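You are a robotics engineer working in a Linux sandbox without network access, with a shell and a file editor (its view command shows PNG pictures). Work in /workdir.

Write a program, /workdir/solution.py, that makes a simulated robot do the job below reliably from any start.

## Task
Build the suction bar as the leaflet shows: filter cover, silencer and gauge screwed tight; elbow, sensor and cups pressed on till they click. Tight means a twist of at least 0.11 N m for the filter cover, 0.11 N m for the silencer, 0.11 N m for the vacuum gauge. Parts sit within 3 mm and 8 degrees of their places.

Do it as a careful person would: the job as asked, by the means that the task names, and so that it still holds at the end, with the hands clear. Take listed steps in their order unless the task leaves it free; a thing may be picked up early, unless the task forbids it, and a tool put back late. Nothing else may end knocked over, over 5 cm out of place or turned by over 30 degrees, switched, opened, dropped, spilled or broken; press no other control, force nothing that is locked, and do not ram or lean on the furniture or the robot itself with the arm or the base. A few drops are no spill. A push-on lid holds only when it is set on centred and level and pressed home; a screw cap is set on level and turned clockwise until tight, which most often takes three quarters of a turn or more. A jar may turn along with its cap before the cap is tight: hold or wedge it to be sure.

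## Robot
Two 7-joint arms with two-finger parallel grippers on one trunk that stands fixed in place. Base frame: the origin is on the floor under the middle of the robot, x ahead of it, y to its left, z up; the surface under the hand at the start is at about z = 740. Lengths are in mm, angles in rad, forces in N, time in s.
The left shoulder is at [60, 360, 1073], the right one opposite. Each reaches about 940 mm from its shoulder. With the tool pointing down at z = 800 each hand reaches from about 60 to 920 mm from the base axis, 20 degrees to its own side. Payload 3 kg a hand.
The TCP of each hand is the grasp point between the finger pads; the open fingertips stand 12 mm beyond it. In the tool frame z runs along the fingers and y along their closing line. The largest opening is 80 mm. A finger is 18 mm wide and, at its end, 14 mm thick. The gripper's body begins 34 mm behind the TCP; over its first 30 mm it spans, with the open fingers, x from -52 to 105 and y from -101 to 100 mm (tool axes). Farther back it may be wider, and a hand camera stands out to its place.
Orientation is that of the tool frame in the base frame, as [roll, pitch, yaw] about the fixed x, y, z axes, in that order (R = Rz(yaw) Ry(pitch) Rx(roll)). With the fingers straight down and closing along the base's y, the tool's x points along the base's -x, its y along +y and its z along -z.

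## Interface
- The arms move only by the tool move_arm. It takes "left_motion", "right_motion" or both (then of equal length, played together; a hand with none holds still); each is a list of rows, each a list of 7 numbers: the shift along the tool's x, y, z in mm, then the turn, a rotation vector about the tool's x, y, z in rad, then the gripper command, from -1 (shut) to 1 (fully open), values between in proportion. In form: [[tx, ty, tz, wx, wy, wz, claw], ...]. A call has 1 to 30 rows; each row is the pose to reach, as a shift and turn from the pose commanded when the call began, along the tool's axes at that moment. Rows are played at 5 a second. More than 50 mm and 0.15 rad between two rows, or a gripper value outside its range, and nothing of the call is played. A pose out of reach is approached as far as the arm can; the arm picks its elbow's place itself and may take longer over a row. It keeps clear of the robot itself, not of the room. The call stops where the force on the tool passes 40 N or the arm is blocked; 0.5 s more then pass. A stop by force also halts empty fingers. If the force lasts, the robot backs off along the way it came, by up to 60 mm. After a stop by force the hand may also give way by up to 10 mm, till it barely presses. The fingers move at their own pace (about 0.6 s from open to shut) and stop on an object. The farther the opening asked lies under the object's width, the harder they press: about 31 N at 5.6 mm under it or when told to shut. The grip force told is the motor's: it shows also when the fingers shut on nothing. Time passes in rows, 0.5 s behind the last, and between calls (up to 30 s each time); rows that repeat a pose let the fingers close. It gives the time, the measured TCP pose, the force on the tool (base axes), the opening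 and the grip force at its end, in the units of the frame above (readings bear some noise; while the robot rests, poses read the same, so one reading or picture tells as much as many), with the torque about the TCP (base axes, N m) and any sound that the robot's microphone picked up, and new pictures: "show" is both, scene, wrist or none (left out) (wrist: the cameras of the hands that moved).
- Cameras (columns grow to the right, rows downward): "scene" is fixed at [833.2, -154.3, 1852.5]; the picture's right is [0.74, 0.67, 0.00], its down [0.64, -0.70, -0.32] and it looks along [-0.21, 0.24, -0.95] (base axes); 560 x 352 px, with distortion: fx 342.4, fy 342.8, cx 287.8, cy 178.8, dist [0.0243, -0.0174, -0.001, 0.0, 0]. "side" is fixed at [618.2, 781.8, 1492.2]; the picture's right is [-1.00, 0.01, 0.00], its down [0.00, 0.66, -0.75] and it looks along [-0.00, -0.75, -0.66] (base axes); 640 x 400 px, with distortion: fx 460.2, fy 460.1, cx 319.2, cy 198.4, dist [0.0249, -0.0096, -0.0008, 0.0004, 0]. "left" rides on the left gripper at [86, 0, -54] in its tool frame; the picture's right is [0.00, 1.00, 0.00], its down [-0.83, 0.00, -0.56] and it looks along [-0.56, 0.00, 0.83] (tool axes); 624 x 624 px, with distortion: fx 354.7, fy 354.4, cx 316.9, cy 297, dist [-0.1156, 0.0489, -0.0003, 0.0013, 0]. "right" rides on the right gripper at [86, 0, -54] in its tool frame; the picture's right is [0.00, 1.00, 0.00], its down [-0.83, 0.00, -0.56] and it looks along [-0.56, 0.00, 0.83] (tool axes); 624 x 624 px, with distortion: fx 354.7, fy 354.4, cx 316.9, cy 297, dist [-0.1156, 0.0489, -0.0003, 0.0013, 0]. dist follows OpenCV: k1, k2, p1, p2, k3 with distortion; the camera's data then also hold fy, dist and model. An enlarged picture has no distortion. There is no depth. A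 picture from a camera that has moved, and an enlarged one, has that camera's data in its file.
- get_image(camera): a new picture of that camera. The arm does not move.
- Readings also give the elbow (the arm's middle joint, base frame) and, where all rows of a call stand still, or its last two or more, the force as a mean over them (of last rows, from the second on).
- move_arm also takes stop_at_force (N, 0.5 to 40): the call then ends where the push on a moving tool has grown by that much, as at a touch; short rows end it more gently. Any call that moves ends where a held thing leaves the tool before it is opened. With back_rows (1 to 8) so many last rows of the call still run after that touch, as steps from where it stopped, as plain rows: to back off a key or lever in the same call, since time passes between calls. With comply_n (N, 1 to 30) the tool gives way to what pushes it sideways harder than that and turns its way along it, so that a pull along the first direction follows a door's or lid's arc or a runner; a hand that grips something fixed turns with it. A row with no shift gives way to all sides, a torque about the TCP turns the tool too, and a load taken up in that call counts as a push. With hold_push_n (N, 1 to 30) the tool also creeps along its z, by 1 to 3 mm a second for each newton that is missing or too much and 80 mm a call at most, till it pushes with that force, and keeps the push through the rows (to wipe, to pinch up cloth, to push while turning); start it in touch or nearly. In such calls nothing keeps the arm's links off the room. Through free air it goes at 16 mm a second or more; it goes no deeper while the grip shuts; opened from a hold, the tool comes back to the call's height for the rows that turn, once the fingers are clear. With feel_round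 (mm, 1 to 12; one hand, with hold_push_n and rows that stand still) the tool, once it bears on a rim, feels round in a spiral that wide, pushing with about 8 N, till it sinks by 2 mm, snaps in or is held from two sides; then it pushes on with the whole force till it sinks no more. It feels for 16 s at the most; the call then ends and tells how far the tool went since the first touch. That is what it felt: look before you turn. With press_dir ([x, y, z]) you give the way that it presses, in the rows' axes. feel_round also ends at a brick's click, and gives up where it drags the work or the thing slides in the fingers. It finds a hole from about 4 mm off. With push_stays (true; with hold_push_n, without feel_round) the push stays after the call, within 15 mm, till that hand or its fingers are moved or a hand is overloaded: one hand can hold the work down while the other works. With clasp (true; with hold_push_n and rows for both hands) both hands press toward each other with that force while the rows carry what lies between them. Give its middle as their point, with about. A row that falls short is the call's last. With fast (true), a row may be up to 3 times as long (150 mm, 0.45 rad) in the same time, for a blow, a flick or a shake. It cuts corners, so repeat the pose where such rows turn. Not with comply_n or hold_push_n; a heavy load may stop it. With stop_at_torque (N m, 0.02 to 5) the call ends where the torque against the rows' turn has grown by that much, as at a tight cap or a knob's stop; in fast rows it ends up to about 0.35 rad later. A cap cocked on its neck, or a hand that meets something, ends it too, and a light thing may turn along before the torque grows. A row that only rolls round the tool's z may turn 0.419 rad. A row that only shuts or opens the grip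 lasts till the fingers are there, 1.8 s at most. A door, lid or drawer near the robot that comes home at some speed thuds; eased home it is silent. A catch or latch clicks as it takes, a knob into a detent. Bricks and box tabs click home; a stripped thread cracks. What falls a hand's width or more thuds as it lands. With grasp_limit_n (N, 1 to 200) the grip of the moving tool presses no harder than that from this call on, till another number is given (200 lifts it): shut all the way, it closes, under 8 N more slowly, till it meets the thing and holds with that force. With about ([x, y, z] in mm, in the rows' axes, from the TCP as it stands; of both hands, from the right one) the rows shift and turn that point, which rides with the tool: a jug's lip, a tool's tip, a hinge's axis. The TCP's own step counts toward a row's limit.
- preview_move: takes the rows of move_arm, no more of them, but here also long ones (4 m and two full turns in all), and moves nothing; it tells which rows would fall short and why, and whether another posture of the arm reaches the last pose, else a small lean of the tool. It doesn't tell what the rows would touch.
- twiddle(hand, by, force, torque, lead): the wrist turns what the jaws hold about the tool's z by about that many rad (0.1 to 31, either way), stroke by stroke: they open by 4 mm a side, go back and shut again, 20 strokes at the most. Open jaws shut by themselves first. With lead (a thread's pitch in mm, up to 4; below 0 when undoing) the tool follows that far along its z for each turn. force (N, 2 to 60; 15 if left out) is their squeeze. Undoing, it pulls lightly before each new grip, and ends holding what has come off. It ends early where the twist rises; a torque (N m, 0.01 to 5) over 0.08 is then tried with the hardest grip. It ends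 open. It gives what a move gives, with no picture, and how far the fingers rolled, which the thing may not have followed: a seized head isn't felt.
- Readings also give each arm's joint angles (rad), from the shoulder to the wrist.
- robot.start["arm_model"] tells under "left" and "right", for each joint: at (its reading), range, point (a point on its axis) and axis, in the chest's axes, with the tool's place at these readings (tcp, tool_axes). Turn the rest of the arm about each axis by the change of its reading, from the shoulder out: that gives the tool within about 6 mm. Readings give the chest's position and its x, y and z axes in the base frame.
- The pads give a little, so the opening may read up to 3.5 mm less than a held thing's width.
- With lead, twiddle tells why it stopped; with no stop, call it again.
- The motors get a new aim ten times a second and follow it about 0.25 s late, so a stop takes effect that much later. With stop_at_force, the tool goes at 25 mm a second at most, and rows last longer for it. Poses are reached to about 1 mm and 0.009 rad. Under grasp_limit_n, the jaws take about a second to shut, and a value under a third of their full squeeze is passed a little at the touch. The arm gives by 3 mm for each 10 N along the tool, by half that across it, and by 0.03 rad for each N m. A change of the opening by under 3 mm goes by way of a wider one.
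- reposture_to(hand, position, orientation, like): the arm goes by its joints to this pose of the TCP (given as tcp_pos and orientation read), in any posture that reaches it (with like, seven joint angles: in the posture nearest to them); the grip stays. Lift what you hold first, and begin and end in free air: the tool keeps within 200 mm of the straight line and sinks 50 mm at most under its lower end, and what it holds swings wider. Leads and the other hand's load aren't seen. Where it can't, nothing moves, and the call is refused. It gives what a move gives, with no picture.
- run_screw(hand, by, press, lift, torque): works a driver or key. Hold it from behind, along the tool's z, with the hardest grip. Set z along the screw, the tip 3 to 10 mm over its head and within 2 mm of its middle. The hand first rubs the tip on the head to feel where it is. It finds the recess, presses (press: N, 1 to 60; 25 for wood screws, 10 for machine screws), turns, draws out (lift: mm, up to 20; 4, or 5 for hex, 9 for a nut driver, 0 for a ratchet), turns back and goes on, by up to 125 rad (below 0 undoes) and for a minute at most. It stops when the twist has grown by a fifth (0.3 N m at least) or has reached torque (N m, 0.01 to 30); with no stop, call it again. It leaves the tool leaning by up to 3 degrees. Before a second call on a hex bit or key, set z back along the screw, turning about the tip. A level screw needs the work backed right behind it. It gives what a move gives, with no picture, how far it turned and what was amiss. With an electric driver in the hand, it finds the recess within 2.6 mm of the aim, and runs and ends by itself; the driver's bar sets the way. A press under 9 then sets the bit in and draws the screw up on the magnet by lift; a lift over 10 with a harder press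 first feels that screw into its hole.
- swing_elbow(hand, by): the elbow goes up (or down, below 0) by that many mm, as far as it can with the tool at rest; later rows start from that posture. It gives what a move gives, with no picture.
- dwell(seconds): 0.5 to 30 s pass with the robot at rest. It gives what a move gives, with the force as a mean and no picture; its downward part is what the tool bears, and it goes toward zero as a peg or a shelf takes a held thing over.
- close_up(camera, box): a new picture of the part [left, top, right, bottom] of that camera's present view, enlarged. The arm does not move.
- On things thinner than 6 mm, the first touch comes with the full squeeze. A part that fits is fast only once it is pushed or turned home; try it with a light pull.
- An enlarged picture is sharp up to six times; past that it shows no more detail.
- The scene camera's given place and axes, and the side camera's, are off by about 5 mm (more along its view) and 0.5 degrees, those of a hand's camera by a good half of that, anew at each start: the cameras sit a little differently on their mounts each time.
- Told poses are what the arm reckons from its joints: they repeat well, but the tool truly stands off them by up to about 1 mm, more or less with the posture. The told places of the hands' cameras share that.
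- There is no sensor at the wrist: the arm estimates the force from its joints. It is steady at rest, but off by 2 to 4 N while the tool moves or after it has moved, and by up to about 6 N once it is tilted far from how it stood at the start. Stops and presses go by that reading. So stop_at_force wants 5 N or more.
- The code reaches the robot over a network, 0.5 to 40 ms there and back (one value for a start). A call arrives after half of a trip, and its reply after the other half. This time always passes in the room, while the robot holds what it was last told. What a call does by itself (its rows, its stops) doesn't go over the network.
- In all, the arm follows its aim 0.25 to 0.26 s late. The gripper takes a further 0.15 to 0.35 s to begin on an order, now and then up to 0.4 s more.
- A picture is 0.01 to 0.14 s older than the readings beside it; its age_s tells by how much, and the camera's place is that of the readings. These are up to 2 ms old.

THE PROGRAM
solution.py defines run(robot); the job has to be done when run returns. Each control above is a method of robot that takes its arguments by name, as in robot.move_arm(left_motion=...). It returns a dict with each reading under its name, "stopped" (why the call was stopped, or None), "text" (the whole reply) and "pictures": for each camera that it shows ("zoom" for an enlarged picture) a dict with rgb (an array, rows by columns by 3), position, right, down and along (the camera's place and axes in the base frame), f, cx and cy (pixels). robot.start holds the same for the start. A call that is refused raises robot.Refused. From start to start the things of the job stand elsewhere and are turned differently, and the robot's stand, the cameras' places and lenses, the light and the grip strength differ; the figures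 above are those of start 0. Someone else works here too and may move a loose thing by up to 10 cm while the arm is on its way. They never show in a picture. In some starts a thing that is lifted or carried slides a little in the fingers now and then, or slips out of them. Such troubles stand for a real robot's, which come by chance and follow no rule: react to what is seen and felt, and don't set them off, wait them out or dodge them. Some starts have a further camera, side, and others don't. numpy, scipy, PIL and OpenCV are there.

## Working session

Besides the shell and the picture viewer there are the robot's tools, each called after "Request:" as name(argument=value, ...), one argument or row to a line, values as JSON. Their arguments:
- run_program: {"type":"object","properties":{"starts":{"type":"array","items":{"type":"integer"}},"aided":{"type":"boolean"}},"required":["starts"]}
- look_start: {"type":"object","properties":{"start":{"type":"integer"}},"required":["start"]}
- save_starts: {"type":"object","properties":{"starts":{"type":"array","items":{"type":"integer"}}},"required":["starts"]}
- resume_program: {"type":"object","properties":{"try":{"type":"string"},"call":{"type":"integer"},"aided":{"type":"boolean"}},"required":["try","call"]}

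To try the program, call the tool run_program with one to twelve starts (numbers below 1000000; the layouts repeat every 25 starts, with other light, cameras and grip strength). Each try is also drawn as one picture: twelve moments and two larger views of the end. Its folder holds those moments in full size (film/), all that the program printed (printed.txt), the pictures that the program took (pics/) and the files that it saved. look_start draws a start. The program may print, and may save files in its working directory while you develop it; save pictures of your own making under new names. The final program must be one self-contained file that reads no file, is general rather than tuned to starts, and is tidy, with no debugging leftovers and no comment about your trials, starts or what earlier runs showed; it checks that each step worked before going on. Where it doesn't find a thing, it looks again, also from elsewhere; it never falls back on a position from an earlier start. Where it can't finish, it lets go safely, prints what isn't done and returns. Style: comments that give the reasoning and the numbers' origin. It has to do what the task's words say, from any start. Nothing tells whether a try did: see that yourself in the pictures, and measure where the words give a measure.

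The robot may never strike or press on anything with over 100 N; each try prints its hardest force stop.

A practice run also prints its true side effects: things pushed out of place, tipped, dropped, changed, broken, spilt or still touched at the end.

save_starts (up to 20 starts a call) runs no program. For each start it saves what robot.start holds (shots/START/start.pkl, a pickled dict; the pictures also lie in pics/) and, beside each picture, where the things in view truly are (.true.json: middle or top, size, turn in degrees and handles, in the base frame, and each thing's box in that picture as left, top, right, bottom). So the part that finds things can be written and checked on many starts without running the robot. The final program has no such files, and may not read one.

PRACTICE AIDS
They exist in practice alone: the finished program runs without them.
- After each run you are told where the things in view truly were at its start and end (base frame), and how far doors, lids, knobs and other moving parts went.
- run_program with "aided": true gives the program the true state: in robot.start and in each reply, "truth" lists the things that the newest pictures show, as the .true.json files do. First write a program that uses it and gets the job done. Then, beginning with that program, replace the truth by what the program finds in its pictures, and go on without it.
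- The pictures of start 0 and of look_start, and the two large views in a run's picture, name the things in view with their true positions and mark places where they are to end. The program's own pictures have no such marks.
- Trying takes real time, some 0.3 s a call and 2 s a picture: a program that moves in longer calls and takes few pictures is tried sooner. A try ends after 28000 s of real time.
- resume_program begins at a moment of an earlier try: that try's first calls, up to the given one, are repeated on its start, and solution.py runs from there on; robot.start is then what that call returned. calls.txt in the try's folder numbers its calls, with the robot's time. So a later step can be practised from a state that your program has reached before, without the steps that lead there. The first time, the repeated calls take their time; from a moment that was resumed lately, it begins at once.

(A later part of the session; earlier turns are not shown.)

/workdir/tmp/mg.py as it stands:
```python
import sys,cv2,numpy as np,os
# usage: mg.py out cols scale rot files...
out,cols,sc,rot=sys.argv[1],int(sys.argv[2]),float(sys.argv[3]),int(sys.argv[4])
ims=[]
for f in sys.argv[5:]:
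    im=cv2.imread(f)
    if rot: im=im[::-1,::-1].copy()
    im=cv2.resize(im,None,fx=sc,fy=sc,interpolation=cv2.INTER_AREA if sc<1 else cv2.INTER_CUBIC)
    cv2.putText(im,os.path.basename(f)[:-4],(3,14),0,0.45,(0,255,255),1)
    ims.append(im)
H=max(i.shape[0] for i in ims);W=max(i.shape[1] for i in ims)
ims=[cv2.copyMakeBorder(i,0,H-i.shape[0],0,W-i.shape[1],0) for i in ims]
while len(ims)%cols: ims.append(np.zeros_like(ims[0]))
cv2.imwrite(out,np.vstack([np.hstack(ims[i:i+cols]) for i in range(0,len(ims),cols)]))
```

View /workdir/tmp/a.png

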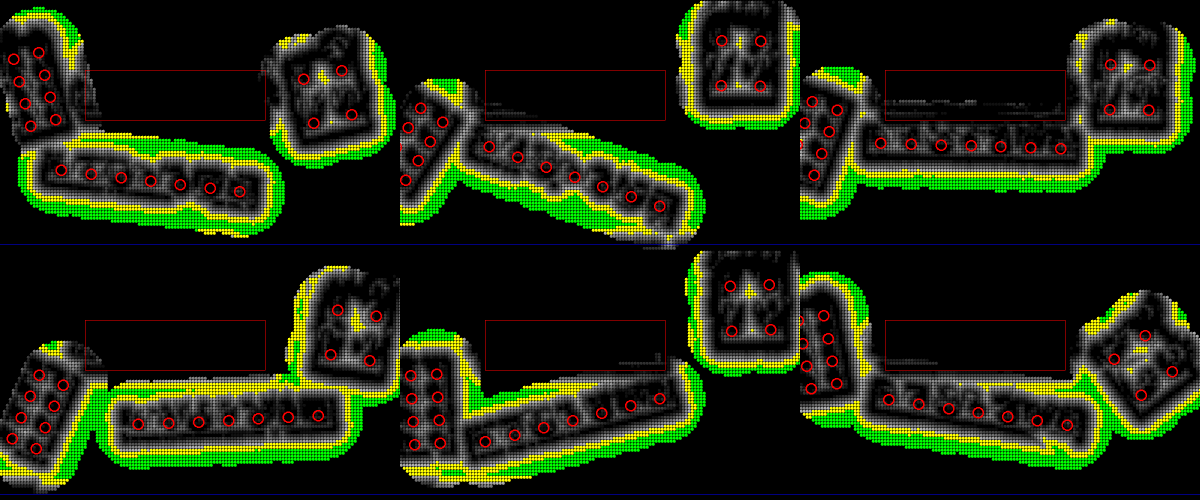

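Request:
run_program(
  starts=[1,13,16,22],
  aided=true,
)

```text
start 1: the program ran to its end; ended at 659 s after 433 calls; force stops 0; side effects: none; picture: runs/015_start1/film.png
truly, at the start (base frame, mm): coil spring middle [748.0, 339.0, 763.0], turned -76.0 degrees; brass bush middle [761.0, 289.0, 757.0], turned -76.0 degrees; coil spring middle [793.0, 350.0, 763.0], turned -76.0 degrees; brass bush middle [806.0, 300.0, 757.0], turned -76.0 degrees; coil spring middle [837.0, 362.0, 763.0], turned -76.0 degrees; brass bush middle [850.0, 311.0, 757.0], turned -76.0 degrees; coil spring middle [882.0, 373.0, 763.0], turned -76.0 degrees; brass bush middle [895.0, 323.0, 757.0], turned -76.0 degrees; white filter middle [652.0, 218.0, 761.0], turned -97.0 degrees; ejector cartridge middle [638.0, 99.0, 766.0], turned -97.0 degrees; suction cup middle [754.0, -227.0, 765.0], turned -77.0 degrees; suction cup middle [842.0, -207.0, 765.0], turned -77.0 degrees; suction cup middle [771.0, -303.0, 765.0], turned -77.0 degrees; suction cup middle [859.0, -283.0, 765.0], turned -77.0 degrees; air elbow middle [660.0, 283.0, 763.0], turned -97.0 degrees; filter cover middle [645.0, 158.0, 769.0], turned -97.0 degrees
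truly, at the end (base frame, mm): coil spring middle [834.0, 185.0, 789.0], turned -96.0 degrees; brass bush middle [834.0, 185.0, 813.0], turned -86.0 degrees; coil spring middle [834.0, 95.0, 789.0], turned -103.0 degrees; brass bush middle [834.0, 95.0, 813.0], turned -106.0 degrees; coil spring middle [834.0, 4.0, 789.0], turned -96.0 degrees; brass bush middle [834.0, 4.0, 813.0], turned -76.0 degrees; coil spring middle [834.0, -86.0, 789.0], turned -115.0 degrees; brass bush middle [834.0, -86.0, 813.0], turned -126.0 degrees; white filter middle [788.0, 132.0, 793.0], turned -128.0 degrees; ejector cartridge middle [788.0, 50.0, 788.0], turned -86.0 degrees; suction cup middle [834.0, -86.0, 840.0], turned -67.0 degrees; suction cup middle [834.0, 185.0, 840.0], turned -46.0 degrees; suction cup middle [834.0, 4.0, 840.0], turned -57.0 degrees; suction cup middle [834.0, 95.0, 840.0], turned -7.0 degrees; air elbow middle [787.0, 206.0, 785.0], turned -84.0 degrees; filter cover middle [788.0, 132.0, 792.0], turned -64.0 degrees
Trouble with the ejector cartridge: it has moved too far in the fingers.
Trouble with the ejector cartridge: it is no longer where it was.
The suction bar is built.

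start 13: the program ran to its end; ended at 594 s after 339 calls; force stops 0; side effects: none; picture: runs/015_start13/film.png
truly, at the start (base frame, mm): coil spring middle [623.0, 376.0, 763.0], turned -113.0 degrees; brass bush middle [603.0, 328.0, 757.0], turned -113.0 degrees; coil spring middle [665.0, 358.0, 763.0], turned -113.0 degrees; brass bush middle [645.0, 310.0, 757.0], turned -113.0 degrees; coil spring middle [708.0, 340.0, 763.0], turned -113.0 degrees; brass bush middle [688.0, 292.0, 757.0], turned -113.0 degrees; coil spring middle [750.0, 322.0, 763.0], turned -113.0 degrees; brass bush middle [730.0, 274.0, 757.0], turned -113.0 degrees; white filter middle [654.0, 63.0, 761.0], turned -87.0 degrees; ejector cartridge middle [659.0, -57.0, 766.0], turned -87.0 degrees; suction cup middle [791.0, -261.0, 765.0], turned -98.0 degrees; suction cup middle [880.0, -275.0, 765.0], turned -98.0 degrees; suction cup middle [779.0, -339.0, 765.0], turned -98.0 degrees; suction cup middle [868.0, -352.0, 765.0], turned -98.0 degrees; air elbow middle [651.0, 129.0, 763.0], turned -87.0 degrees; filter cover middle [656.0, 3.0, 769.0], turned -87.0 degrees
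truly, at the end (base frame, mm): coil spring middle [835.0, 185.0, 789.0], turned -133.0 degrees; brass bush middle [834.0, 185.0, 813.0], turned -125.0 degrees; coil spring middle [834.0, 95.0, 789.0], turned -132.0 degrees; brass bush middle [834.0, 95.0, 813.0], turned -124.0 degrees; coil spring middle [835.0, 4.0, 789.0], turned -126.0 degrees; brass bush middle [834.0, 4.0, 813.0], turned -134.0 degrees; coil spring middle [834.0, -86.0, 789.0], turned 147.0 degrees; brass bush middle [834.0, -86.0, 813.0], turned -133.0 degrees; white filter middle [788.0, 131.0, 793.0], turned -53.0 degrees; ejector cartridge middle [788.0, 50.0, 788.0], turned -97.0 degrees; suction cup middle [791.0, -261.0, 765.0], turned -98.0 degrees; suction cup middle [880.0, -275.0, 765.0], turned -98.0 degrees; suction cup middle [779.0, -339.0, 765.0], turned -98.0 degrees; suction cup middle [868.0, -352.0, 765.0], turned -98.0 degrees; air elbow middle [649.0, 128.0, 763.0], turned -87.0 degrees; filter cover middle [788.0, 132.0, 792.0], turned 136.0 degrees
Trouble with the silencer: it is not in the fingers, which are 11 mm apart.
Trouble with the silencer: no hand can take it where it lies.
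Trouble with the silencer: no hand can take it where it lies.
Trouble with the silencer: no hand can take it where it lies.
Trouble with the silencer: no hand can take it where it lies.
Trouble with the silencer: no hand can take it where it lies.
Trouble with the silencer: no hand can take it where it lies.
Trouble with the silencer: no hand can take it where it lies.
Trouble with the silencer: no hand can take it where it lies.
Trouble with the silencer: no hand can take it where it lies.
Stopped: the silencer could not be fitted, and the later steps build on it.
Not fitted: silencer, gauge, sensor, elbow, cup, cup, cup, cup.

start 16: the program ran to its end; ended at 648 s after 439 calls; force stops 0; side effects: none; picture: runs/015_start16/film.png
truly, at the start (base frame, mm): coil spring middle [611.0, 371.0, 763.0], turned -87.0 degrees; brass bush middle [614.0, 320.0, 757.0], turned -87.0 degrees; coil spring middle [657.0, 374.0, 763.0], turned -87.0 degrees; brass bush middle [660.0, 322.0, 757.0], turned -87.0 degrees; coil spring middle [703.0, 377.0, 763.0], turned -87.0 degrees; brass bush middle [706.0, 325.0, 757.0], turned -87.0 degrees; coil spring middle [749.0, 379.0, 763.0], turned -87.0 degrees; brass bush middle [752.0, 327.0, 757.0], turned -87.0 degrees; white filter middle [630.0, 171.0, 761.0], turned -76.0 degrees; ejector cartridge middle [659.0, 55.0, 766.0], turned -76.0 degrees; suction cup middle [838.0, -263.0, 765.0], turned -88.0 degrees; suction cup middle [928.0, -260.0, 765.0], turned -88.0 degrees; suction cup middle [841.0, -341.0, 765.0], turned -88.0 degrees; suction cup middle [931.0, -338.0, 765.0], turned -88.0 degrees; air elbow middle [615.0, 235.0, 763.0], turned -76.0 degrees; filter cover middle [645.0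, 113.0, 769.0], turned -76.0 degrees
truly, at the end (base frame, mm): coil spring middle [834.0, 185.0, 789.0], turned -95.0 degrees; brass bush middle [834.0, 185.0, 813.0], turned -87.0 degrees; coil spring middle [834.0, 95.0, 789.0], turned -107.0 degrees; brass bush middle [834.0, 96.0, 813.0], turned -106.0 degrees; coil spring middle [834.0, 5.0, 789.0], turned -105.0 degrees; brass bush middle [834.0, 5.0, 813.0], turned -107.0 degrees; coil spring middle [833.0, -86.0, 789.0], turned -113.0 degrees; brass bush middle [834.0, -86.0, 813.0], turned -127.0 degrees; white filter middle [788.0, 132.0, 793.0], turned -45.0 degrees; ejector cartridge middle [788.0, 50.0, 788.0], turned -66.0 degrees; suction cup middle [834.0, 5.0, 840.0], turned -69.0 degrees; suction cup middle [834.0, 186.0, 840.0], turned -39.0 degrees; suction cup middle [834.0, -86.0, 841.0], turned -68.0 degrees; suction cup middle [834.0, 95.0, 840.0], turned -59.0 degrees; air elbow middle [788.0, 206.0, 785.0], turned -85.0 degrees; filter cover middle [788.0, 132.0, 792.0], turned 150.0 degrees
Trouble with the spring: it does not go onto its seat.
The suction bar is built.

start 22: the program ran to its end; ended at 762 s after 518 calls; force stops 0; side effects: none; picture: runs/015_start22/film.png
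truly, at the start (base frame, mm): coil spring middle [723.0, 378.0, 763.0], turned -79.0 degrees; brass bush middle [733.0, 327.0, 757.0], turned -79.0 degrees; coil spring middle [768.0, 387.0, 763.0], turned -79.0 degrees; brass bush middle [778.0, 336.0, 757.0], turned -79.0 degrees; coil spring middle [813.0, 395.0, 763.0], turned -79.0 degrees; brass bush middle [823.0, 344.0, 757.0], turned -79.0 degrees; coil spring middle [859.0, 404.0, 763.0], turned -79.0 degrees; brass bush middle [869.0, 353.0, 757.0], turned -79.0 degrees; white filter middle [692.0, 163.0, 761.0], turned -98.0 degrees; ejector cartridge middle [675.0, 44.0, 766.0], turned -98.0 degrees; suction cup middle [710.0, -282.0, 765.0], turned -53.0 degrees; suction cup middle [782.0, -228.0, 765.0], turned -53.0 degrees; suction cup middle [757.0, -344.0, 765.0], turned -53.0 degrees; suction cup middle [829.0, -290.0, 765.0], turned -53.0 degrees; air elbow middle [701.0, 228.0, 763.0], turned -98.0 degrees; filter cover middle [683.0, 103.0, 769.0], turned -98.0 degrees
truly, at the end (base frame, mm): coil spring middle [834.0, 186.0, 789.0], turned -51.0 degrees; brass bush middle [834.0, 186.0, 813.0], turned -79.0 degrees; coil spring middle [834.0, 96.0, 789.0], turned -99.0 degrees; brass bush middle [834.0, 95.0, 813.0], turned -79.0 degrees; coil spring middle [834.0, 5.0, 789.0], turned -105.0 degrees; brass bush middle [834.0, 5.0, 813.0], turned -100.0 degrees; coil spring middle [834.0, -86.0, 789.0], turned -118.0 degrees; brass bush middle [834.0, -85.0, 813.0], turned -130.0 degrees; white filter middle [787.0, 132.0, 793.0], turned -118.0 degrees; ejector cartridge middle [788.0, 50.0, 788.0], turned -86.0 degrees; suction cup middle [834.0, -86.0, 840.0], turned -44.0 degrees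; suction cup middle [834.0, 95.0, 840.0], turned 26.0 degrees; suction cup middle [834.0, 5.0, 840.0], turned -33.0 degrees; suction cup middle [834.0, 186.0, 840.0], turned -3.0 degrees; air elbow middle [787.0, 206.0, 785.0], turned -84.0 degrees; filter cover middle [788.0, 132.0, 792.0], turned -65.0 degrees
Trouble with the spring: it has moved too far in the fingers.
Trouble with the spring: it has moved too far in the fingers.
Trouble with the bush: it is no longer where it was.
Trouble with the bush: it is no longer where it was.
Trouble with the ejector cartridge: it is no longer where it was.
Trouble with the sensor: it is no longer where it was.
Trouble with the sensor: it does not go onto its seat.
The suction bar is built.
```

```bash
cd /workdir && cat > tmp/lg.sh <<'EOF'
#!/bin/bash
# lg.sh run pattern [n]: compact log lines
grep -E "$2" /workdir/runs/$1/log.txt | sed -E 's/ +/ /g; s/\[ /[/g; s/^\[([0-9]+) [0-9.]+\]/\1/; s/-0\. /0 /g; s/\. / /g; s/; the commanded.*//' | cut -c1-${W:-200} | head -${3:-200}
EOF
chmod +x tmp/lg.sh; tmp/lg.sh 015_start1 'RELOC|HELD|SEATED|TROUBLE|DOWN|SEARCHED|BAR \[|END'
```

```text
20 BAR [809.7 50.4 740 ] 0.0025 scenery 1333 missing ['spring'] spots [678 2.] [702 -64.] [702 68.] [594 14.] [606 86.]
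22 SEARCHED missing 0 [835.6 361.7 763.1] s0 TRUE d [1.4 0.3 -0.1] tilt 0 vs 0 [880 373.4 763.1] s0 TRUE d [2 -0.4 -0.1] tilt 0 vs 0 [746.6 339 763 ] s0 TRUE d [1.4 0 0 ] tilt 0 vs 0 [791.2 350.4 763 
24 RELOC spring 0.70 [746.1 338.6 763 ] [-0.5 -0.4 0 0 0 -86.7] TRUE d [1.9 0.4 0 ] tilt 0 vs 0
31 HELD spring tool d [-0.2 0.1 -0.4 -0.2 -0.2 0.1] q 0.87 0.75 0.73 0.66 free [-0.5 0.1 -0.7 0 -3.5 -0.4] TRUE d [2.2 -0.1 -0.2] tilt 0 vs 0
36 SEATED spring True q 0.42 [0.1 0.1 0.4 0.3 0 -91.3] all 0.38 0.42 0.42 0.41 0.40 0.36 TRUE d [0.6 -1.3 -0.5] tilt 0 vs 0
38 RELOC spring 0.64 [790.5 350.2 763 ] [-0.7 -0.2 0 0 0 97.1] TRUE d [2.5 -0.2 0 ] tilt 0 vs 0
45 HELD spring tool d [0.1 -0.7 1 0.1 -1.2 -2.8] q 0.62 0.70 0.74 0.58 free [0.1 -0.7 1 0.1 -1.2 -2.8] TRUE d [2.1 -0.4 0.6] tilt 1 vs 1
50 SEATED spring True q 0.45 [0.1 0 -0.2 0.1 0.2 -90.9] all 0.45 0.44 0.40 0.40 0.39 0.39 TRUE d [0.3 -0.7 0.1] tilt 0 vs 0
52 RELOC spring 0.61 [835.1 361.3 763 ] [-0.5 -0.5 0 0 0 6.4] TRUE d [1.9 0.7 0 ] tilt 0 vs 0
59 HELD spring tool d [-0.1 -0.2 0.1 0 -0.8 0 ] q 0.74 0.48 0.41 0.54 free [-2.9 -0.1 9 0.1 6.8 -2.5] TRUE d [2.6 -0.3 -0.2] tilt 0 vs 1
64 SEATED spring False q 0.67 [0 0.1 59.1 0 0.1 90.2] all 0.39 0.41 0.41 0.00 0.00 0.67 TRUE far
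66 SEATED spring True q 0.74 [-0.1 -0.9 -0.9 0 -0.5 -90.7] all 0.67 0.70 0.74 0.53 0.63 0.60 TRUE d [0.3 -0.4 0.8] tilt 0 vs 0
68 RELOC spring 0.71 [880.7 373.4 763 ] [0.6 0 0 -0.1 0 -176.7] TRUE d [1.3 -0.4 0 ] tilt 0 vs 0
75 HELD spring tool d [2 0.5 -0.7 0 -0.6 -1.3] q 0.69 0.77 0.77 0.78 free [-10.7 1.4 -4 -0.7 -22.4 -3.5] TRUE d [0.3 0 -1.9] tilt 0 vs 1
80 SEATED spring True q 0.73 [0.1 0.3 -0.5 0.6 0 -89.7] all 0.73 0.71 0.69 0.71 0.69 0.67 TRUE d [0 -0.9 0.4] tilt 0 vs 1
82 RELOC bush 0.50 [760.4 288.9 757.1] [1.9 -0.6 0 0 0 -1.2] TRUE d [0.6 0.1 -0.1] tilt 0 vs 0
89 HELD bush tool d [0.3 -0.3 -0.1 -0.2 -0.1 -0.1] q 0.97 0.98 0.73 0.98 free [0.3 -0.3 -0.1 -0.1 -0.1 -1.3] TRUE d [-0.4 0 -0.3] tilt 0 vs 0
94 SEATED bush True q 0.96 [0.7 -0.9 0.6 0 0.2 -0.2] all 0.96 0.97 TRUE d [0 -0.3 -0.6] tilt 0 vs 0
96 RELOC bush 0.82 [804.8 300.3 757.1] [1.7 -0.7 0 0 0 -1.5] TRUE d [1.2 -0.3 -0.1] tilt 0 vs 0
103 HELD bush tool d [0.6 -0.2 -0.5 -0.5 -0.3 -0.4] q 0.95 1.00 1.00 0.67 free [0.8 -0.2 -0.6 -0.3 -0.3 -3.3] TRUE d [-0.1 -0.6 -0.3] tilt 1 vs 0
108 SEATED bush True q 0.96 [0 -0.6 1.1 0 0.2 -0.6] all 0.96 0.96 TRUE d [0.4 -0.1 -1.1] tilt 0 vs 0
110 RELOC bush 0.69 [849.2 311.3 757.1] [1.4 -1.4 0 0 0 -0.2] TRUE d [0.8 -0.3 -0.1] tilt 0 vs 0
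117 HELD bush tool d [0.9 -0.2 -0.6 0 -0.2 0 ] q 0.97 0.99 0.60 0.52 free [1.1 -0.2 -0.8 0 -0.3 -0.1] TRUE d [0.4 0.4 -0.9] tilt 0 vs 0
122 SEATED bush True q 0.98 [-0.5 -1.1 0.7 0.1 0.3 -0.5] all 0.98 0.97 TRUE d [0.7 -0.2 -0.7] tilt 0 vs 0
124 RELOC bush 0.80 [893.4 322.7 757.1] [-0.8 -1.2 0 0 0 -0.8] TRUE d [0.6 0.3 -0.1] tilt 0 vs 0
131 HELD bush tool d [1.2 0.6 0 0 -0.3 -0.1] q 0.97 0.90 0.86 0.87 free [-2.1 0.4 -1 0 -9.2 0.5] TRUE d [0 0.5 -0.8] tilt 0 vs 0
136 SEATED bush True q 0.96 [-0.7 -0.7 1.1 0.1 0.2 -0.4] all 0.96 0.97 TRUE d [0.6 0 -1.1] tilt 0 vs 0
138 RELOC filter 0.65 [651.7 218.5 761.1] [2.1 0.7 0 0 0 0.3] TRUE d [0.3 -0.5 -0.1] tilt 0 vs 0
145 HELD filter tool d [0.2 0 -1.9 0 -0.4 0 ] q 0.42 0.74 0.62 0.74 free [0.2 0 -1.9 0 -0.4 0 ] TRUE d [-0.2 0.3 -1.1] tilt 0 vs 0
150 SEATED filter True q 0.82 [0.3 -0.3 0.7 -0.1 0.3 -0.8] all 0.82 0.82 TRUE d [0.1 0 -0.8] tilt 0 vs 0
152 RELOC cartridge 0.40 [637.4 98.7 758.1] [0 -1.2 -8 0 0 -3.8] TRUE d [0.6 0.3 7.9] tilt 0 vs 0
159 HELD cartridge tool d [1 -0.6 -8.6 -0.1 -0.2 -0.4] q 0.23 0.98 0.98 0.95 free [1 -0.6 -8.6 -0.1 -0.2 -0.4] TRUE d [-0.2 -0.8 -0.2] tilt 0 vs 0
159 TROUBLE it has moved too far in the fingers
160 HELD cartridge tool d [-0.1 0.1 -0.1 0 -0.1 0 ] q 0.98 0.98 0.98 0.98 free [-0.5 0.1 0 0 -0.3 0 ] TRUE d [-0.2 -0.6 -0.3] tilt 0 vs 0
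164 DOWN [685.4 1.9 758.8] s0 [-140 0.3]
166 RELOC cartridge 0.19 [685.4 1.9 758.8] [0 0 0 0 0 0.] TRUE d [-1.4 -0.9 -0.8] tilt 0 vs 0
166 TROUBLE it is no longer where it was
170 SEARCHED missing 0 [683.4 1.1 758 ] s0 TRUE d [0.6 -0.1 0 ] tilt 0 vs 0
172 RELOC cartridge 0.91 [682.7 1.4 758.1] [-0.7 0.3 0 0 0 -1.5] TRUE d [1.3 -0.4 -0.1] tilt 0 vs 0
179 HELD cartridge tool d [0 -0.6 0 0.1 0 0 ] q 0.99 0.99 0.98 0.97 free [0.1 -0.7 0 0.1 0 0.1] TRUE d [1.8 -0.1 0 ] tilt 0 vs 0
184 SEATED cartridge True q 0.91 [-0.9 -0.4 0.1 0 -0.6 -1.3] all 0.91 0.37 TRUE d [1.4 0 -0.1] tilt 0 vs 1
186 RELOC cover 0.90 [643.1 158 769.1] [-1.4 -1.3 0.1 0 0 -5.4] TRUE d [1.9 0 -0.1] tilt 0 vs 0
193 HELD cover tool d [0.9 -0.2 -0.4 0.4 -0.1 0 ] q 0.82 0.77 0.57 0.78 free [-0.5 -0.2 2.3 0.3 2.2 -0.9] TRUE d [1.3 0.3 -0.4] tilt 0 vs 0
240 SEATED cover True q 0.96 [-0.4 -0.2 0.4 -0.2 0 -0.7] all 0.96 0.96 TRUE d [0.9 -0.3 0.5] tilt 0 vs 0
242 RELOC silencer 0.75 [629.7 39.9 767.1] [-0.7 0 0.1 0 0 0.4] 
249 HELD silencer tool d [1.1 1.3 -0.2 0 0 0 ] q 0.84 0.42 0.38 0.57 free [1.9 1.2 -2 0 -1.9 1.6] 
273 SEATED silencer True q 0.93 [0.6 -0.3 1.8 0 0.2 -1.3] all 0.93 0.93 
276 RELOC gauge 0.80 [623.8 -19.5 764.2] [0.3 0.3 0.2 0 0.1 1 ] 
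283 HELD gauge tool d [0.5 -0.2 -0.7 -0.2 -0.5 0 ] q 0.81 0.81 0.56 0.47 free [0.6 -0.2 -0.8 -0.2 -0.4 -0.7] 
329 SEATED gauge True q 0.94 [0.1 -0.4 0.7 0.2 0 -0.1] all 0.94 0.94 
331 RELOC sensor 0.93 [616.1 -79.2 764.2] [-0.2 0.3 0.1 0 0 -0.1] 
338 HELD sensor tool d [0.4 0 0.4 0 -0.5 -0.1] q 0.88 0.88 0.70 0.88 free [0.4 0 0.4 0 -0.5 -0.1] 
343 HELD sensor tool d [-0.2 0.1 -0.7 0 0 0.1] q 0.88 0.88 0.68 0.88 free [-0.2 0.2 -0.6 0 0 0.1] 
348 SEATED sensor True q 0.94 [-0.7 0.2 0.9 0 -0.7 0.3] all 0.94 0.49 0.34 0.56 0.32 0.16 
351 RELOC elbow 0.73 [658.6 277 763.1] [2.1 -0.4 0 0 0 -4.5] TRUE d [-0.6 0.1 -0.1] tilt 0 vs 0
358 HELD elbow tool d [0.2 -0.1 -0.6 0 -0.1 3 ] q 0.88 0.89 0.89 0.89 free [0.4 -0.1 -0.8 0 -0.3 3.1] TRUE d [-0.6 0.1 -0.4] tilt 0 vs 0
363 SEATED elbow True q 0.81 [1.1 -0.7 0.6 0 0 2.7] all 0.81 0.66 0.60 0.35 0.81 0.38 TRUE d [-1.1 0.4 -0.7] tilt 0 vs 0
366 RELOC cup 0.89 [753.5 -225.9 765.7] [-0.1 0.8 0.1 0 0 -0.3] TRUE d [0.5 -1.1 -0.7] tilt 0 vs 0
373 HELD cup tool d [0 0.3 -0.7 -0.1 0 0.1] q 0.88 0.88 0.61 0.40 free [0.1 0.3 -0.7 0 0 0.4] TRUE d [1.2 -1.4 -0.6] tilt 0 vs 0
378 SEATED cup True q 0.89 [-0.7 0.4 0 0.1 0 0 ] all 0.89 0.23 TRUE d [0.6 -1.1 0 ] tilt 0 vs 0
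380 RELOC cup 0.85 [770.4 -302.3 765.5] [-0.5 0 0 0.1 0 2.6] TRUE d [0.6 -0.7 -0.5] tilt 0 vs 0
387 HELD cup tool d [1.2 -0.4 1.2 0.1 0.3 -2.1] q 0.56 0.86 0.76 0.49 free [1.2 -0.4 1.2 0.1 0.3 -2.1] TRUE d [0.4 -0.3 -0.6] tilt 1 vs 1
392 SEATED cup True q 0.87 [-0.5 -0.1 0 0.1 0 -1 ] all 0.87 0.32 TRUE d [0.7 -1.1 0 ] tilt 0 vs 0
394 RELOC cup 0.85 [859.3 -281.7 765.7] [0.1 0.5 0.1 0 0 2.1] TRUE d [-0.3 -1.3 -0.7] tilt 0 vs 0
401 HELD cup tool d [-0.1 -0.1 0.3 -0.2 0 -0.6] q 0.95 0.96 0.95 0.96 free [-0.4 0.1 0.2 -0.1 -0.4 -1.1] TRUE d [0.7 -1.3 -0.4] tilt 1 vs 1
406 SEATED cup True q 0.96 [0 0.4 0.9 -0.3 -0.1 0.2] all 0.96 0.96 TRUE d [0.4 -1.2 -0.9] tilt 0 vs 0
408 RELOC cup 0.81 [841.9 -205.7 765.7] [0.5 0.9 0.1 0 0 3.8] TRUE d [0.1 -1.3 -0.7] tilt 0 vs 0
413 HELD cup tool d [0.9 -0.2 -0.9 -0.5 -0.1 -0.1] q 0.93 0.93 0.37 0.59 free [0.9 -0.2 -0.9 -0.3 0 -1.7] TRUE d [-1.3 -0.8 -1.1] tilt 1 vs 1
417 DOWN [690.9 -9.2 760.3] s1 [160 6.1]
420 RELOC cup 0.82 [689.8 -11.8 757.7] [-1.1 -2.4 -2.6 0.5 0 -10.7] TRUE d [0.2 0.8 -0.7] tilt 0 vs 0
427 HELD cup tool d [0.1 0.3 -0.7 -0.3 -0.1 -0.1] q 0.88 0.88 0.38 0.56 free [0.1 0.3 -0.7 -0.1 0 -1.1] TRUE d [-0.3 0.2 -0.7] tilt 1 vs 0
432 SEATED cup True q 0.88 [0.9 -0.8 0.6 0 0.2 0.1] all 0.88 0.30 TRUE d [-0.3 -0.4 -0.6] tilt 0 vs 0
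433 END cpu 68.980093211
```

View /workdir/runs/015_start1/film.png

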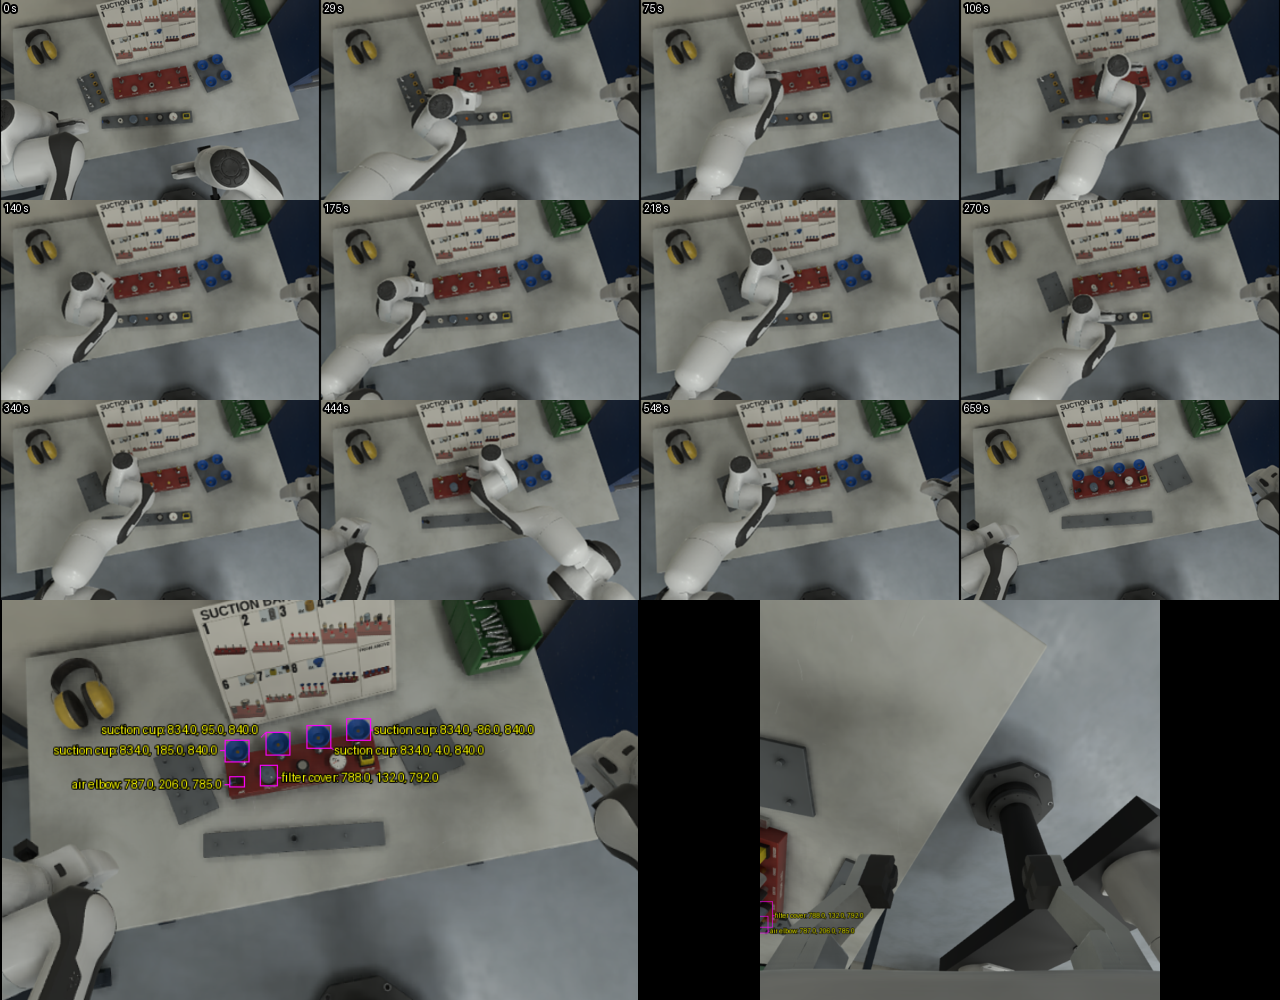

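```bash
cd /workdir && tmp/lg.sh 015_start1 '.' 2000 | awk '$1>=250 && $1<=273' | cut -c1-150; echo; tmp/lg.sh 015_start1 '.' 2000 | awk '$1>=322 && $1<=329 || $1>=338 && $1<=347'| cut -c1-170; echo; tmp/lg.sh 015_start13 '.' 2000 | grep -A42 -m1 'SEAT 11' | cut -c1-170
```

```text
250 mv l 1 [788.3 49.3 842.3] yaw -1.83 F [0 -1.6 0.7] Mz 0.14 w 29.4 24.9 
251 mv l 1 [787.9 48.8 815.1] yaw -1.83 F [-6.2 -0.1 5 ] Mz 0.13 w 29.4 25.1 {'stop_at_force': 14.0} 
251 SET foot-home [-0.4 -0.1 6 ] [74.9 -0.2]
252 mv l 1 [787.8 48.8 815.1] yaw -1.83 F [-1.5 -1.1 -1.3] Mz 0.12 w 37.4 0.0 
253 mv l 1 [786.7 49.2 813.4] yaw -1.83 F [-0.8 -1.7 -1.2] Mz 0.07 w 37.4 0.1 
254 mv l 1 [787.5 48.8 813.7] yaw -1.83 F [4.3 -3.3 -1.6] Mz 0.07 w 29.6 14.6 {'grasp_limit_n': 15} 
255 mv l 13 [788.8 49.2 812.4] yaw -0.56 F [2.8 -1.8 -1.4] Mz 0.05 w 29.6 14.9 
256 mv l 1 [787.4 48.6 811.9] yaw -0.56 F [0.6 -1.9 -1 ] Mz 0.02 w 36.7 0.1 
257 mv l 13 [785.6 49.1 812.5] yaw -1.83 F [0.9 -2.1 -2.6] Mz 0.04 w 36.7 0.1 
258 mv l 1 [787.4 48.4 812.3] yaw -1.83 F [9.8 -6.4 -1.1] Mz 0.07 w 29.4 14.7 {'grasp_limit_n': 15} 
259 mv l 13 [788.9 49.1 811.2] yaw -0.56 F [10.1 -4.3 -2.2] Mz 0.02 w 29.3 14.5 
260 mv l 1 [789 49.1 811.3] yaw -0.56 F [-1.4 -3 -1.5] Mz 0.04 w 37.2 0.0 
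261 mv l 13 [783.7 48 811 ] yaw -1.82 F [-0.9 -2.1 -0.3] Mz 0.06 w 37.2 0.1 
262 mv l 1 [787.3 48 811.4] yaw -1.84 F [13.6 -7.1 -1.9] Mz 0.05 w 29.6 13.9 {'grasp_limit_n': 15} 
263 mv l 13 [789.5 48.8 810.4] yaw -0.57 F [6.9 -8 -1 ] Mz 0.05 w 29.6 14.2 
264 mv l 1 [789.5 48.8 810.5] yaw -0.57 F [-2 -3.7 -0.4] Mz 0.07 w 36.7 0.0 
265 mv l 13 [784.6 49.8 809.9] yaw -1.83 F [1.5 -2 -2.8] Mz 0.1 w 36.7 0.0 
266 mv l 1 [787.7 48.7 810.1] yaw -1.83 F [13.7 -7.8 -0.5] Mz 0.03 w 29.3 13.8 {'grasp_limit_n': 15} 
267 mv l 6 [787.4 50.4 809.6] yaw 2.12 F [-0.9 2.4 -2.5] Mz 0.06 w 29.3 13.9 
268 mv l 27 [788.7 50.4 809.1] yaw 0.69 F [0.5 -0.2 -2.2] Mz -0.05 w 29.3 13.9 {'stop_at_torque': 0.17} STOP stopped in row 16 (left hand): the torque
269 mv l 13 [788.8 50.4 809.1] yaw 0.67 F [-0.6 -1.5 -3.1] Mz -0.05 w 29.3 14.9 {'stop_at_torque': 0.17} STOP stopped in row 2 (left hand): the torque
270 mv l 6 [786.2 49 809.3] yaw 0.33 F [-1.5 -1.5 -1.2] Mz 0.13 w 29.6 15.1 
271 mv l 1 [787.3 48.9 810.3] yaw 0.32 F [-0.7 -2.6 -1.5] Mz -0.02 w 36.7 0.1 {'grasp_limit_n': 200} 
272 mv l 3 [787.1 49.2 850.2] yaw 0.32 F [-0.7 -1.3 -2.5] Mz 0.05 w 36.7 0.1 
273 SEATED silencer True q 0.93 [0.6 -0.3 1.8 0 0.2 -1.3] all 0.93 0.93 
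273 == SEAT 12 gauge
273 PLAN right cost 3.7 [623.4 -19.8 776.1] [220 0.] w 40 uplean -0

322 mv r 1 [787.8 -31.7 805 ] yaw -2.95 F [1 1.6 0.9] Mz -0.08 w 47.1 0.1 
323 mv r 4 [788.5 -31.5 804.8] yaw -1.37 F [1 0.8 0 ] Mz -0.05 w 47.1 0.0 
324 mv r 1 [788 -32.3 804.8] yaw -1.37 F [-3.5 -3.5 1.5] Mz 0.01 w 39.3 14.7 {'grasp_limit_n': 15} 
325 mv r 22 [787.8 -31.5 804.9] yaw -1.44 F [0.4 0.7 -0.3] Mz -0.25 w 39.3 14.5 {'stop_at_torque': 0.17} STOP stopped in row 2 (right hand): the torque grew by the amount
326 mv r 6 [787.8 -32.4 804.9] yaw -1.78 F [-4.1 0.1 1.1] Mz 0.06 w 39.3 15.0 
327 mv r 1 [787.8 -32.3 804.8] yaw -1.78 F [0.8 0.1 0.8] Mz -0.16 w 47.3 0.0 {'grasp_limit_n': 200} 
328 mv r 3 [788 -33 844.] yaw -1.78 F [1.4 0.1 -0.9] Mz -0.16 w 47.3 0.0 
329 SEATED gauge True q 0.94 [0.1 -0.4 0.7 0.2 0 -0.1] all 0.94 0.94 
329 == SEAT 13 sensor
329 PLAN right cost 0.8 [616.4 -79.5 774 ] [-6.6 0 ] w 30 uplean -0
338 HELD sensor tool d [0.4 0 0.4 0 -0.5 -0.1] q 0.88 0.88 0.70 0.88 free [0.4 0 0.4 0 -0.5 -0.1] 
339 mv r 1 [788.6 -99.2 812 ] yaw -3.14 F [1.4 1.3 0.5] Mz 0.0 w 29.4 25.3 
340 mv r 1 [788.2 -99.4 805.9] yaw -3.14 F [-0.4 0.8 0.2] Mz -0.06 w 29.4 24.4 {'stop_at_force': 14.0} STOP stopped in row 1 (right hand): the force on the tool changed b
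341 mv r 2 [788.9 -99.9 816.6] yaw -3.14 F [2.1 -0.2 -0.1] Mz -0.2 w 29.4 25.0 
342 LBAR q 0.90 [-0.5 0.2 -0.3 0.1 0 -0.1]
343 HELD sensor tool d [-0.2 0.1 -0.7 0 0 0.1] q 0.88 0.88 0.68 0.88 free [-0.2 0.2 -0.6 0 0 0.1] 
344 mv r 1 [789.1 -99.9 810.9] yaw -3.14 F [0.8 0.3 -0.4] Mz -0.06 w 29.4 25.2 
345 mv r 1 [787.6 -99.7 799.9] yaw -3.13 F [-3.6 -0.7 4 ] Mz -0.02 w 29.4 25.1 {'stop_at_force': 14.0} STOP stopped in row 1 (right hand): the force on the tool changed b
345 SET foot-home [-0.6 0 0.8] [0.5 0.2]
346 mv r 1 [787.6 -99.7 799.9] yaw -3.13 F [1.4 0.8 0.7] Mz -0.02 w 37.4 0.1 {'grasp_limit_n': 200} 
347 mv r 3 [788.7 -100 839.6] yaw -3.13 F [1.4 -0.2 0 ] Mz -0.11 w 37.4 0.0 

238 == SEAT 11 silencer
238 PLAN left cost 1.0 [661.5 -116.4 776 ] [-100 0.] w 30 uplean 0
239 mv l 11 [661.4 -116 831.8] yaw 1.39 F [1.7 -0.5 1.5] Mz -0.03 w 44.5 0.1 
240 spot silencer 0.3s 0.74 [661.1 -118.4 748 ] s0
240 RELOC silencer 0.74 [661.1 -118.4 767 ] [-0.4 -2 0 0 -0.1 -3.4] 
241 mv l 3 [660.8 -118 808.1] yaw 1.22 F [1.2 -1.2 1.4] Mz 0.08 w 44.5 0.1 
242 mv l 1 [660.9 -118.1 779.3] yaw 1.23 F [0.7 -2.7 2.5] Mz 0.04 w 44.5 0.0 {'stop_at_force': 10.0} 
243 mv l 1 [660.6 -118.3 778.9] yaw 1.23 F [1.3 -2.4 1.4] Mz 0.0 w 29.1 34.9 
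244 mv l 2 [659.9 -118.2 802.8] yaw 1.23 F [0.8 -3.1 1.3] Mz -0.05 w 29.1 34.8 
245 mv l 29 [787.2 49.5 847 ] yaw -1.84 F [1.4 0.2 0.1] Mz 0.06 w 29.1 35.1 
246 LBAR q 0.78 [-1.1 -0.9 -0.5 0 0.2 0 ]
247 HELD silencer tool d [-0.5 0.4 4.9 0.4 3.8 -2.3] q 0.31 0.48 0.41 0.46 free [-0.5 0.4 4.9 0.4 3.8 -2.3] 
248 mv l 1 [786.7 46.5 846.6] yaw -1.84 F [1.4 -3.4 1.2] Mz 0.1 w 29.1 34.7 
249 mv l 1 [786.2 45.3 818.1] yaw -1.84 F [-1.4 -0.3 5.1] Mz 0.16 w 29.1 34.7 {'stop_at_force': 14.0} 
249 SET foot-home [-0.4 -0.7 5 ] [74.8 -3.4]
250 mv l 1 [786.3 45.6 816.1] yaw -1.84 F [0.3 -0.4 1.1] Mz 0.08 w 37.1 0.1 
251 mv l 1 [786.7 48.4 813.7] yaw -1.84 F [0.9 -1.8 0.7] Mz 0.1 w 37.1 0.1 
252 mv l 1 [786.9 48.3 814 ] yaw -1.84 F [0.9 -2.7 1 ] Mz 0.16 w 10.6 14.2 {'grasp_limit_n': 15} 
252 TROUBLE it is not in the fingers, which are 11 mm apart
253 mv l 1 [786.8 48.3 814 ] yaw -1.84 F [0.5 -2.5 1.1] Mz 0.18 w 36.8 0.0 {'grasp_limit_n': 200} 
254 mv l 3 [786.7 47.7 853.4] yaw -1.84 F [1.1 -1.5 0 ] Mz 0.0 w 36.8 0.1 
255 SEATED silencer False q 0.19 [-0.1 0 13.7 0.4 -0.1 0.1] all 0.10 0.19 
256 mv l 24 [764.2 32.5 903 ] yaw 1.54 F [1.2 -0.8 -0.9] Mz 0.09 w 79.7 0.0 
257 SEATED silencer False q 0.09 [0.2 -0.2 0.5 -0.2 0.1 1 ] all 0.09 0.06 
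257 == SEAT 11 silencer
257 SEARCH silencer True
258 mv l 12 [558.8 480.1 984 ] yaw 2.21 F [1.6 -4.3 0.2] Mz -0.04 w 79.7 0.0 
259 mv r 19 [678.7 -81.4 940.1] yaw -2.72 F [-0.6 -1.6 -0.7] Mz -0.05 w 80.0 0.1 
260 spot silencer 1.3s
261 spot silencer 1.2s
262 spot silencer 4.4s 0.25 [669.1 -228 754.9] s90
263 spot silencer 1.1s
264 mv r 10 [559.8 -480.5 983.6] yaw 2.90 F [0.6 1 -0.1] Mz -0.1 w 80.0 0.1 
265 mv l 11 [775.3 64.1 941.4] yaw 2.75 F [-0.3 -0.7 0.5] Mz 0.0 w 79.7 0.1 
266 spot silencer 2.3s 0.57 [787.1 60.3 784.9] s90
266 SEARCHED missing 0 [785.6 79.3 784.9] s90 
266 TROUBLE no hand can take it where it lies
266 == SEAT 11 silencer
266 SEARCH silencer True
267 mv l 11 [559.3 480.5 983.9] yaw -2.90 F [1.2 -2.1 1.2] Mz -0.04 w 79.7 0.0 
268 mv r 10 [679.1 -81.2 940.7] yaw -2.71 F [-1.3 -0.3 0 ] Mz 0.08 w 80.0 0.1 
269 spot silencer 1.7s
270 spot silencer 1.4s
```

```bash
cd /workdir && python tmp/mg.py tmp/a.png 3 0.75 0 runs/015_start13/o247_held* runs/015_start1/o249_held* runs/015_start13/o255* runs/015_start13/o257* runs/015_start13/o266* runs/015_start1/o273*
```

```text
(no output)
```

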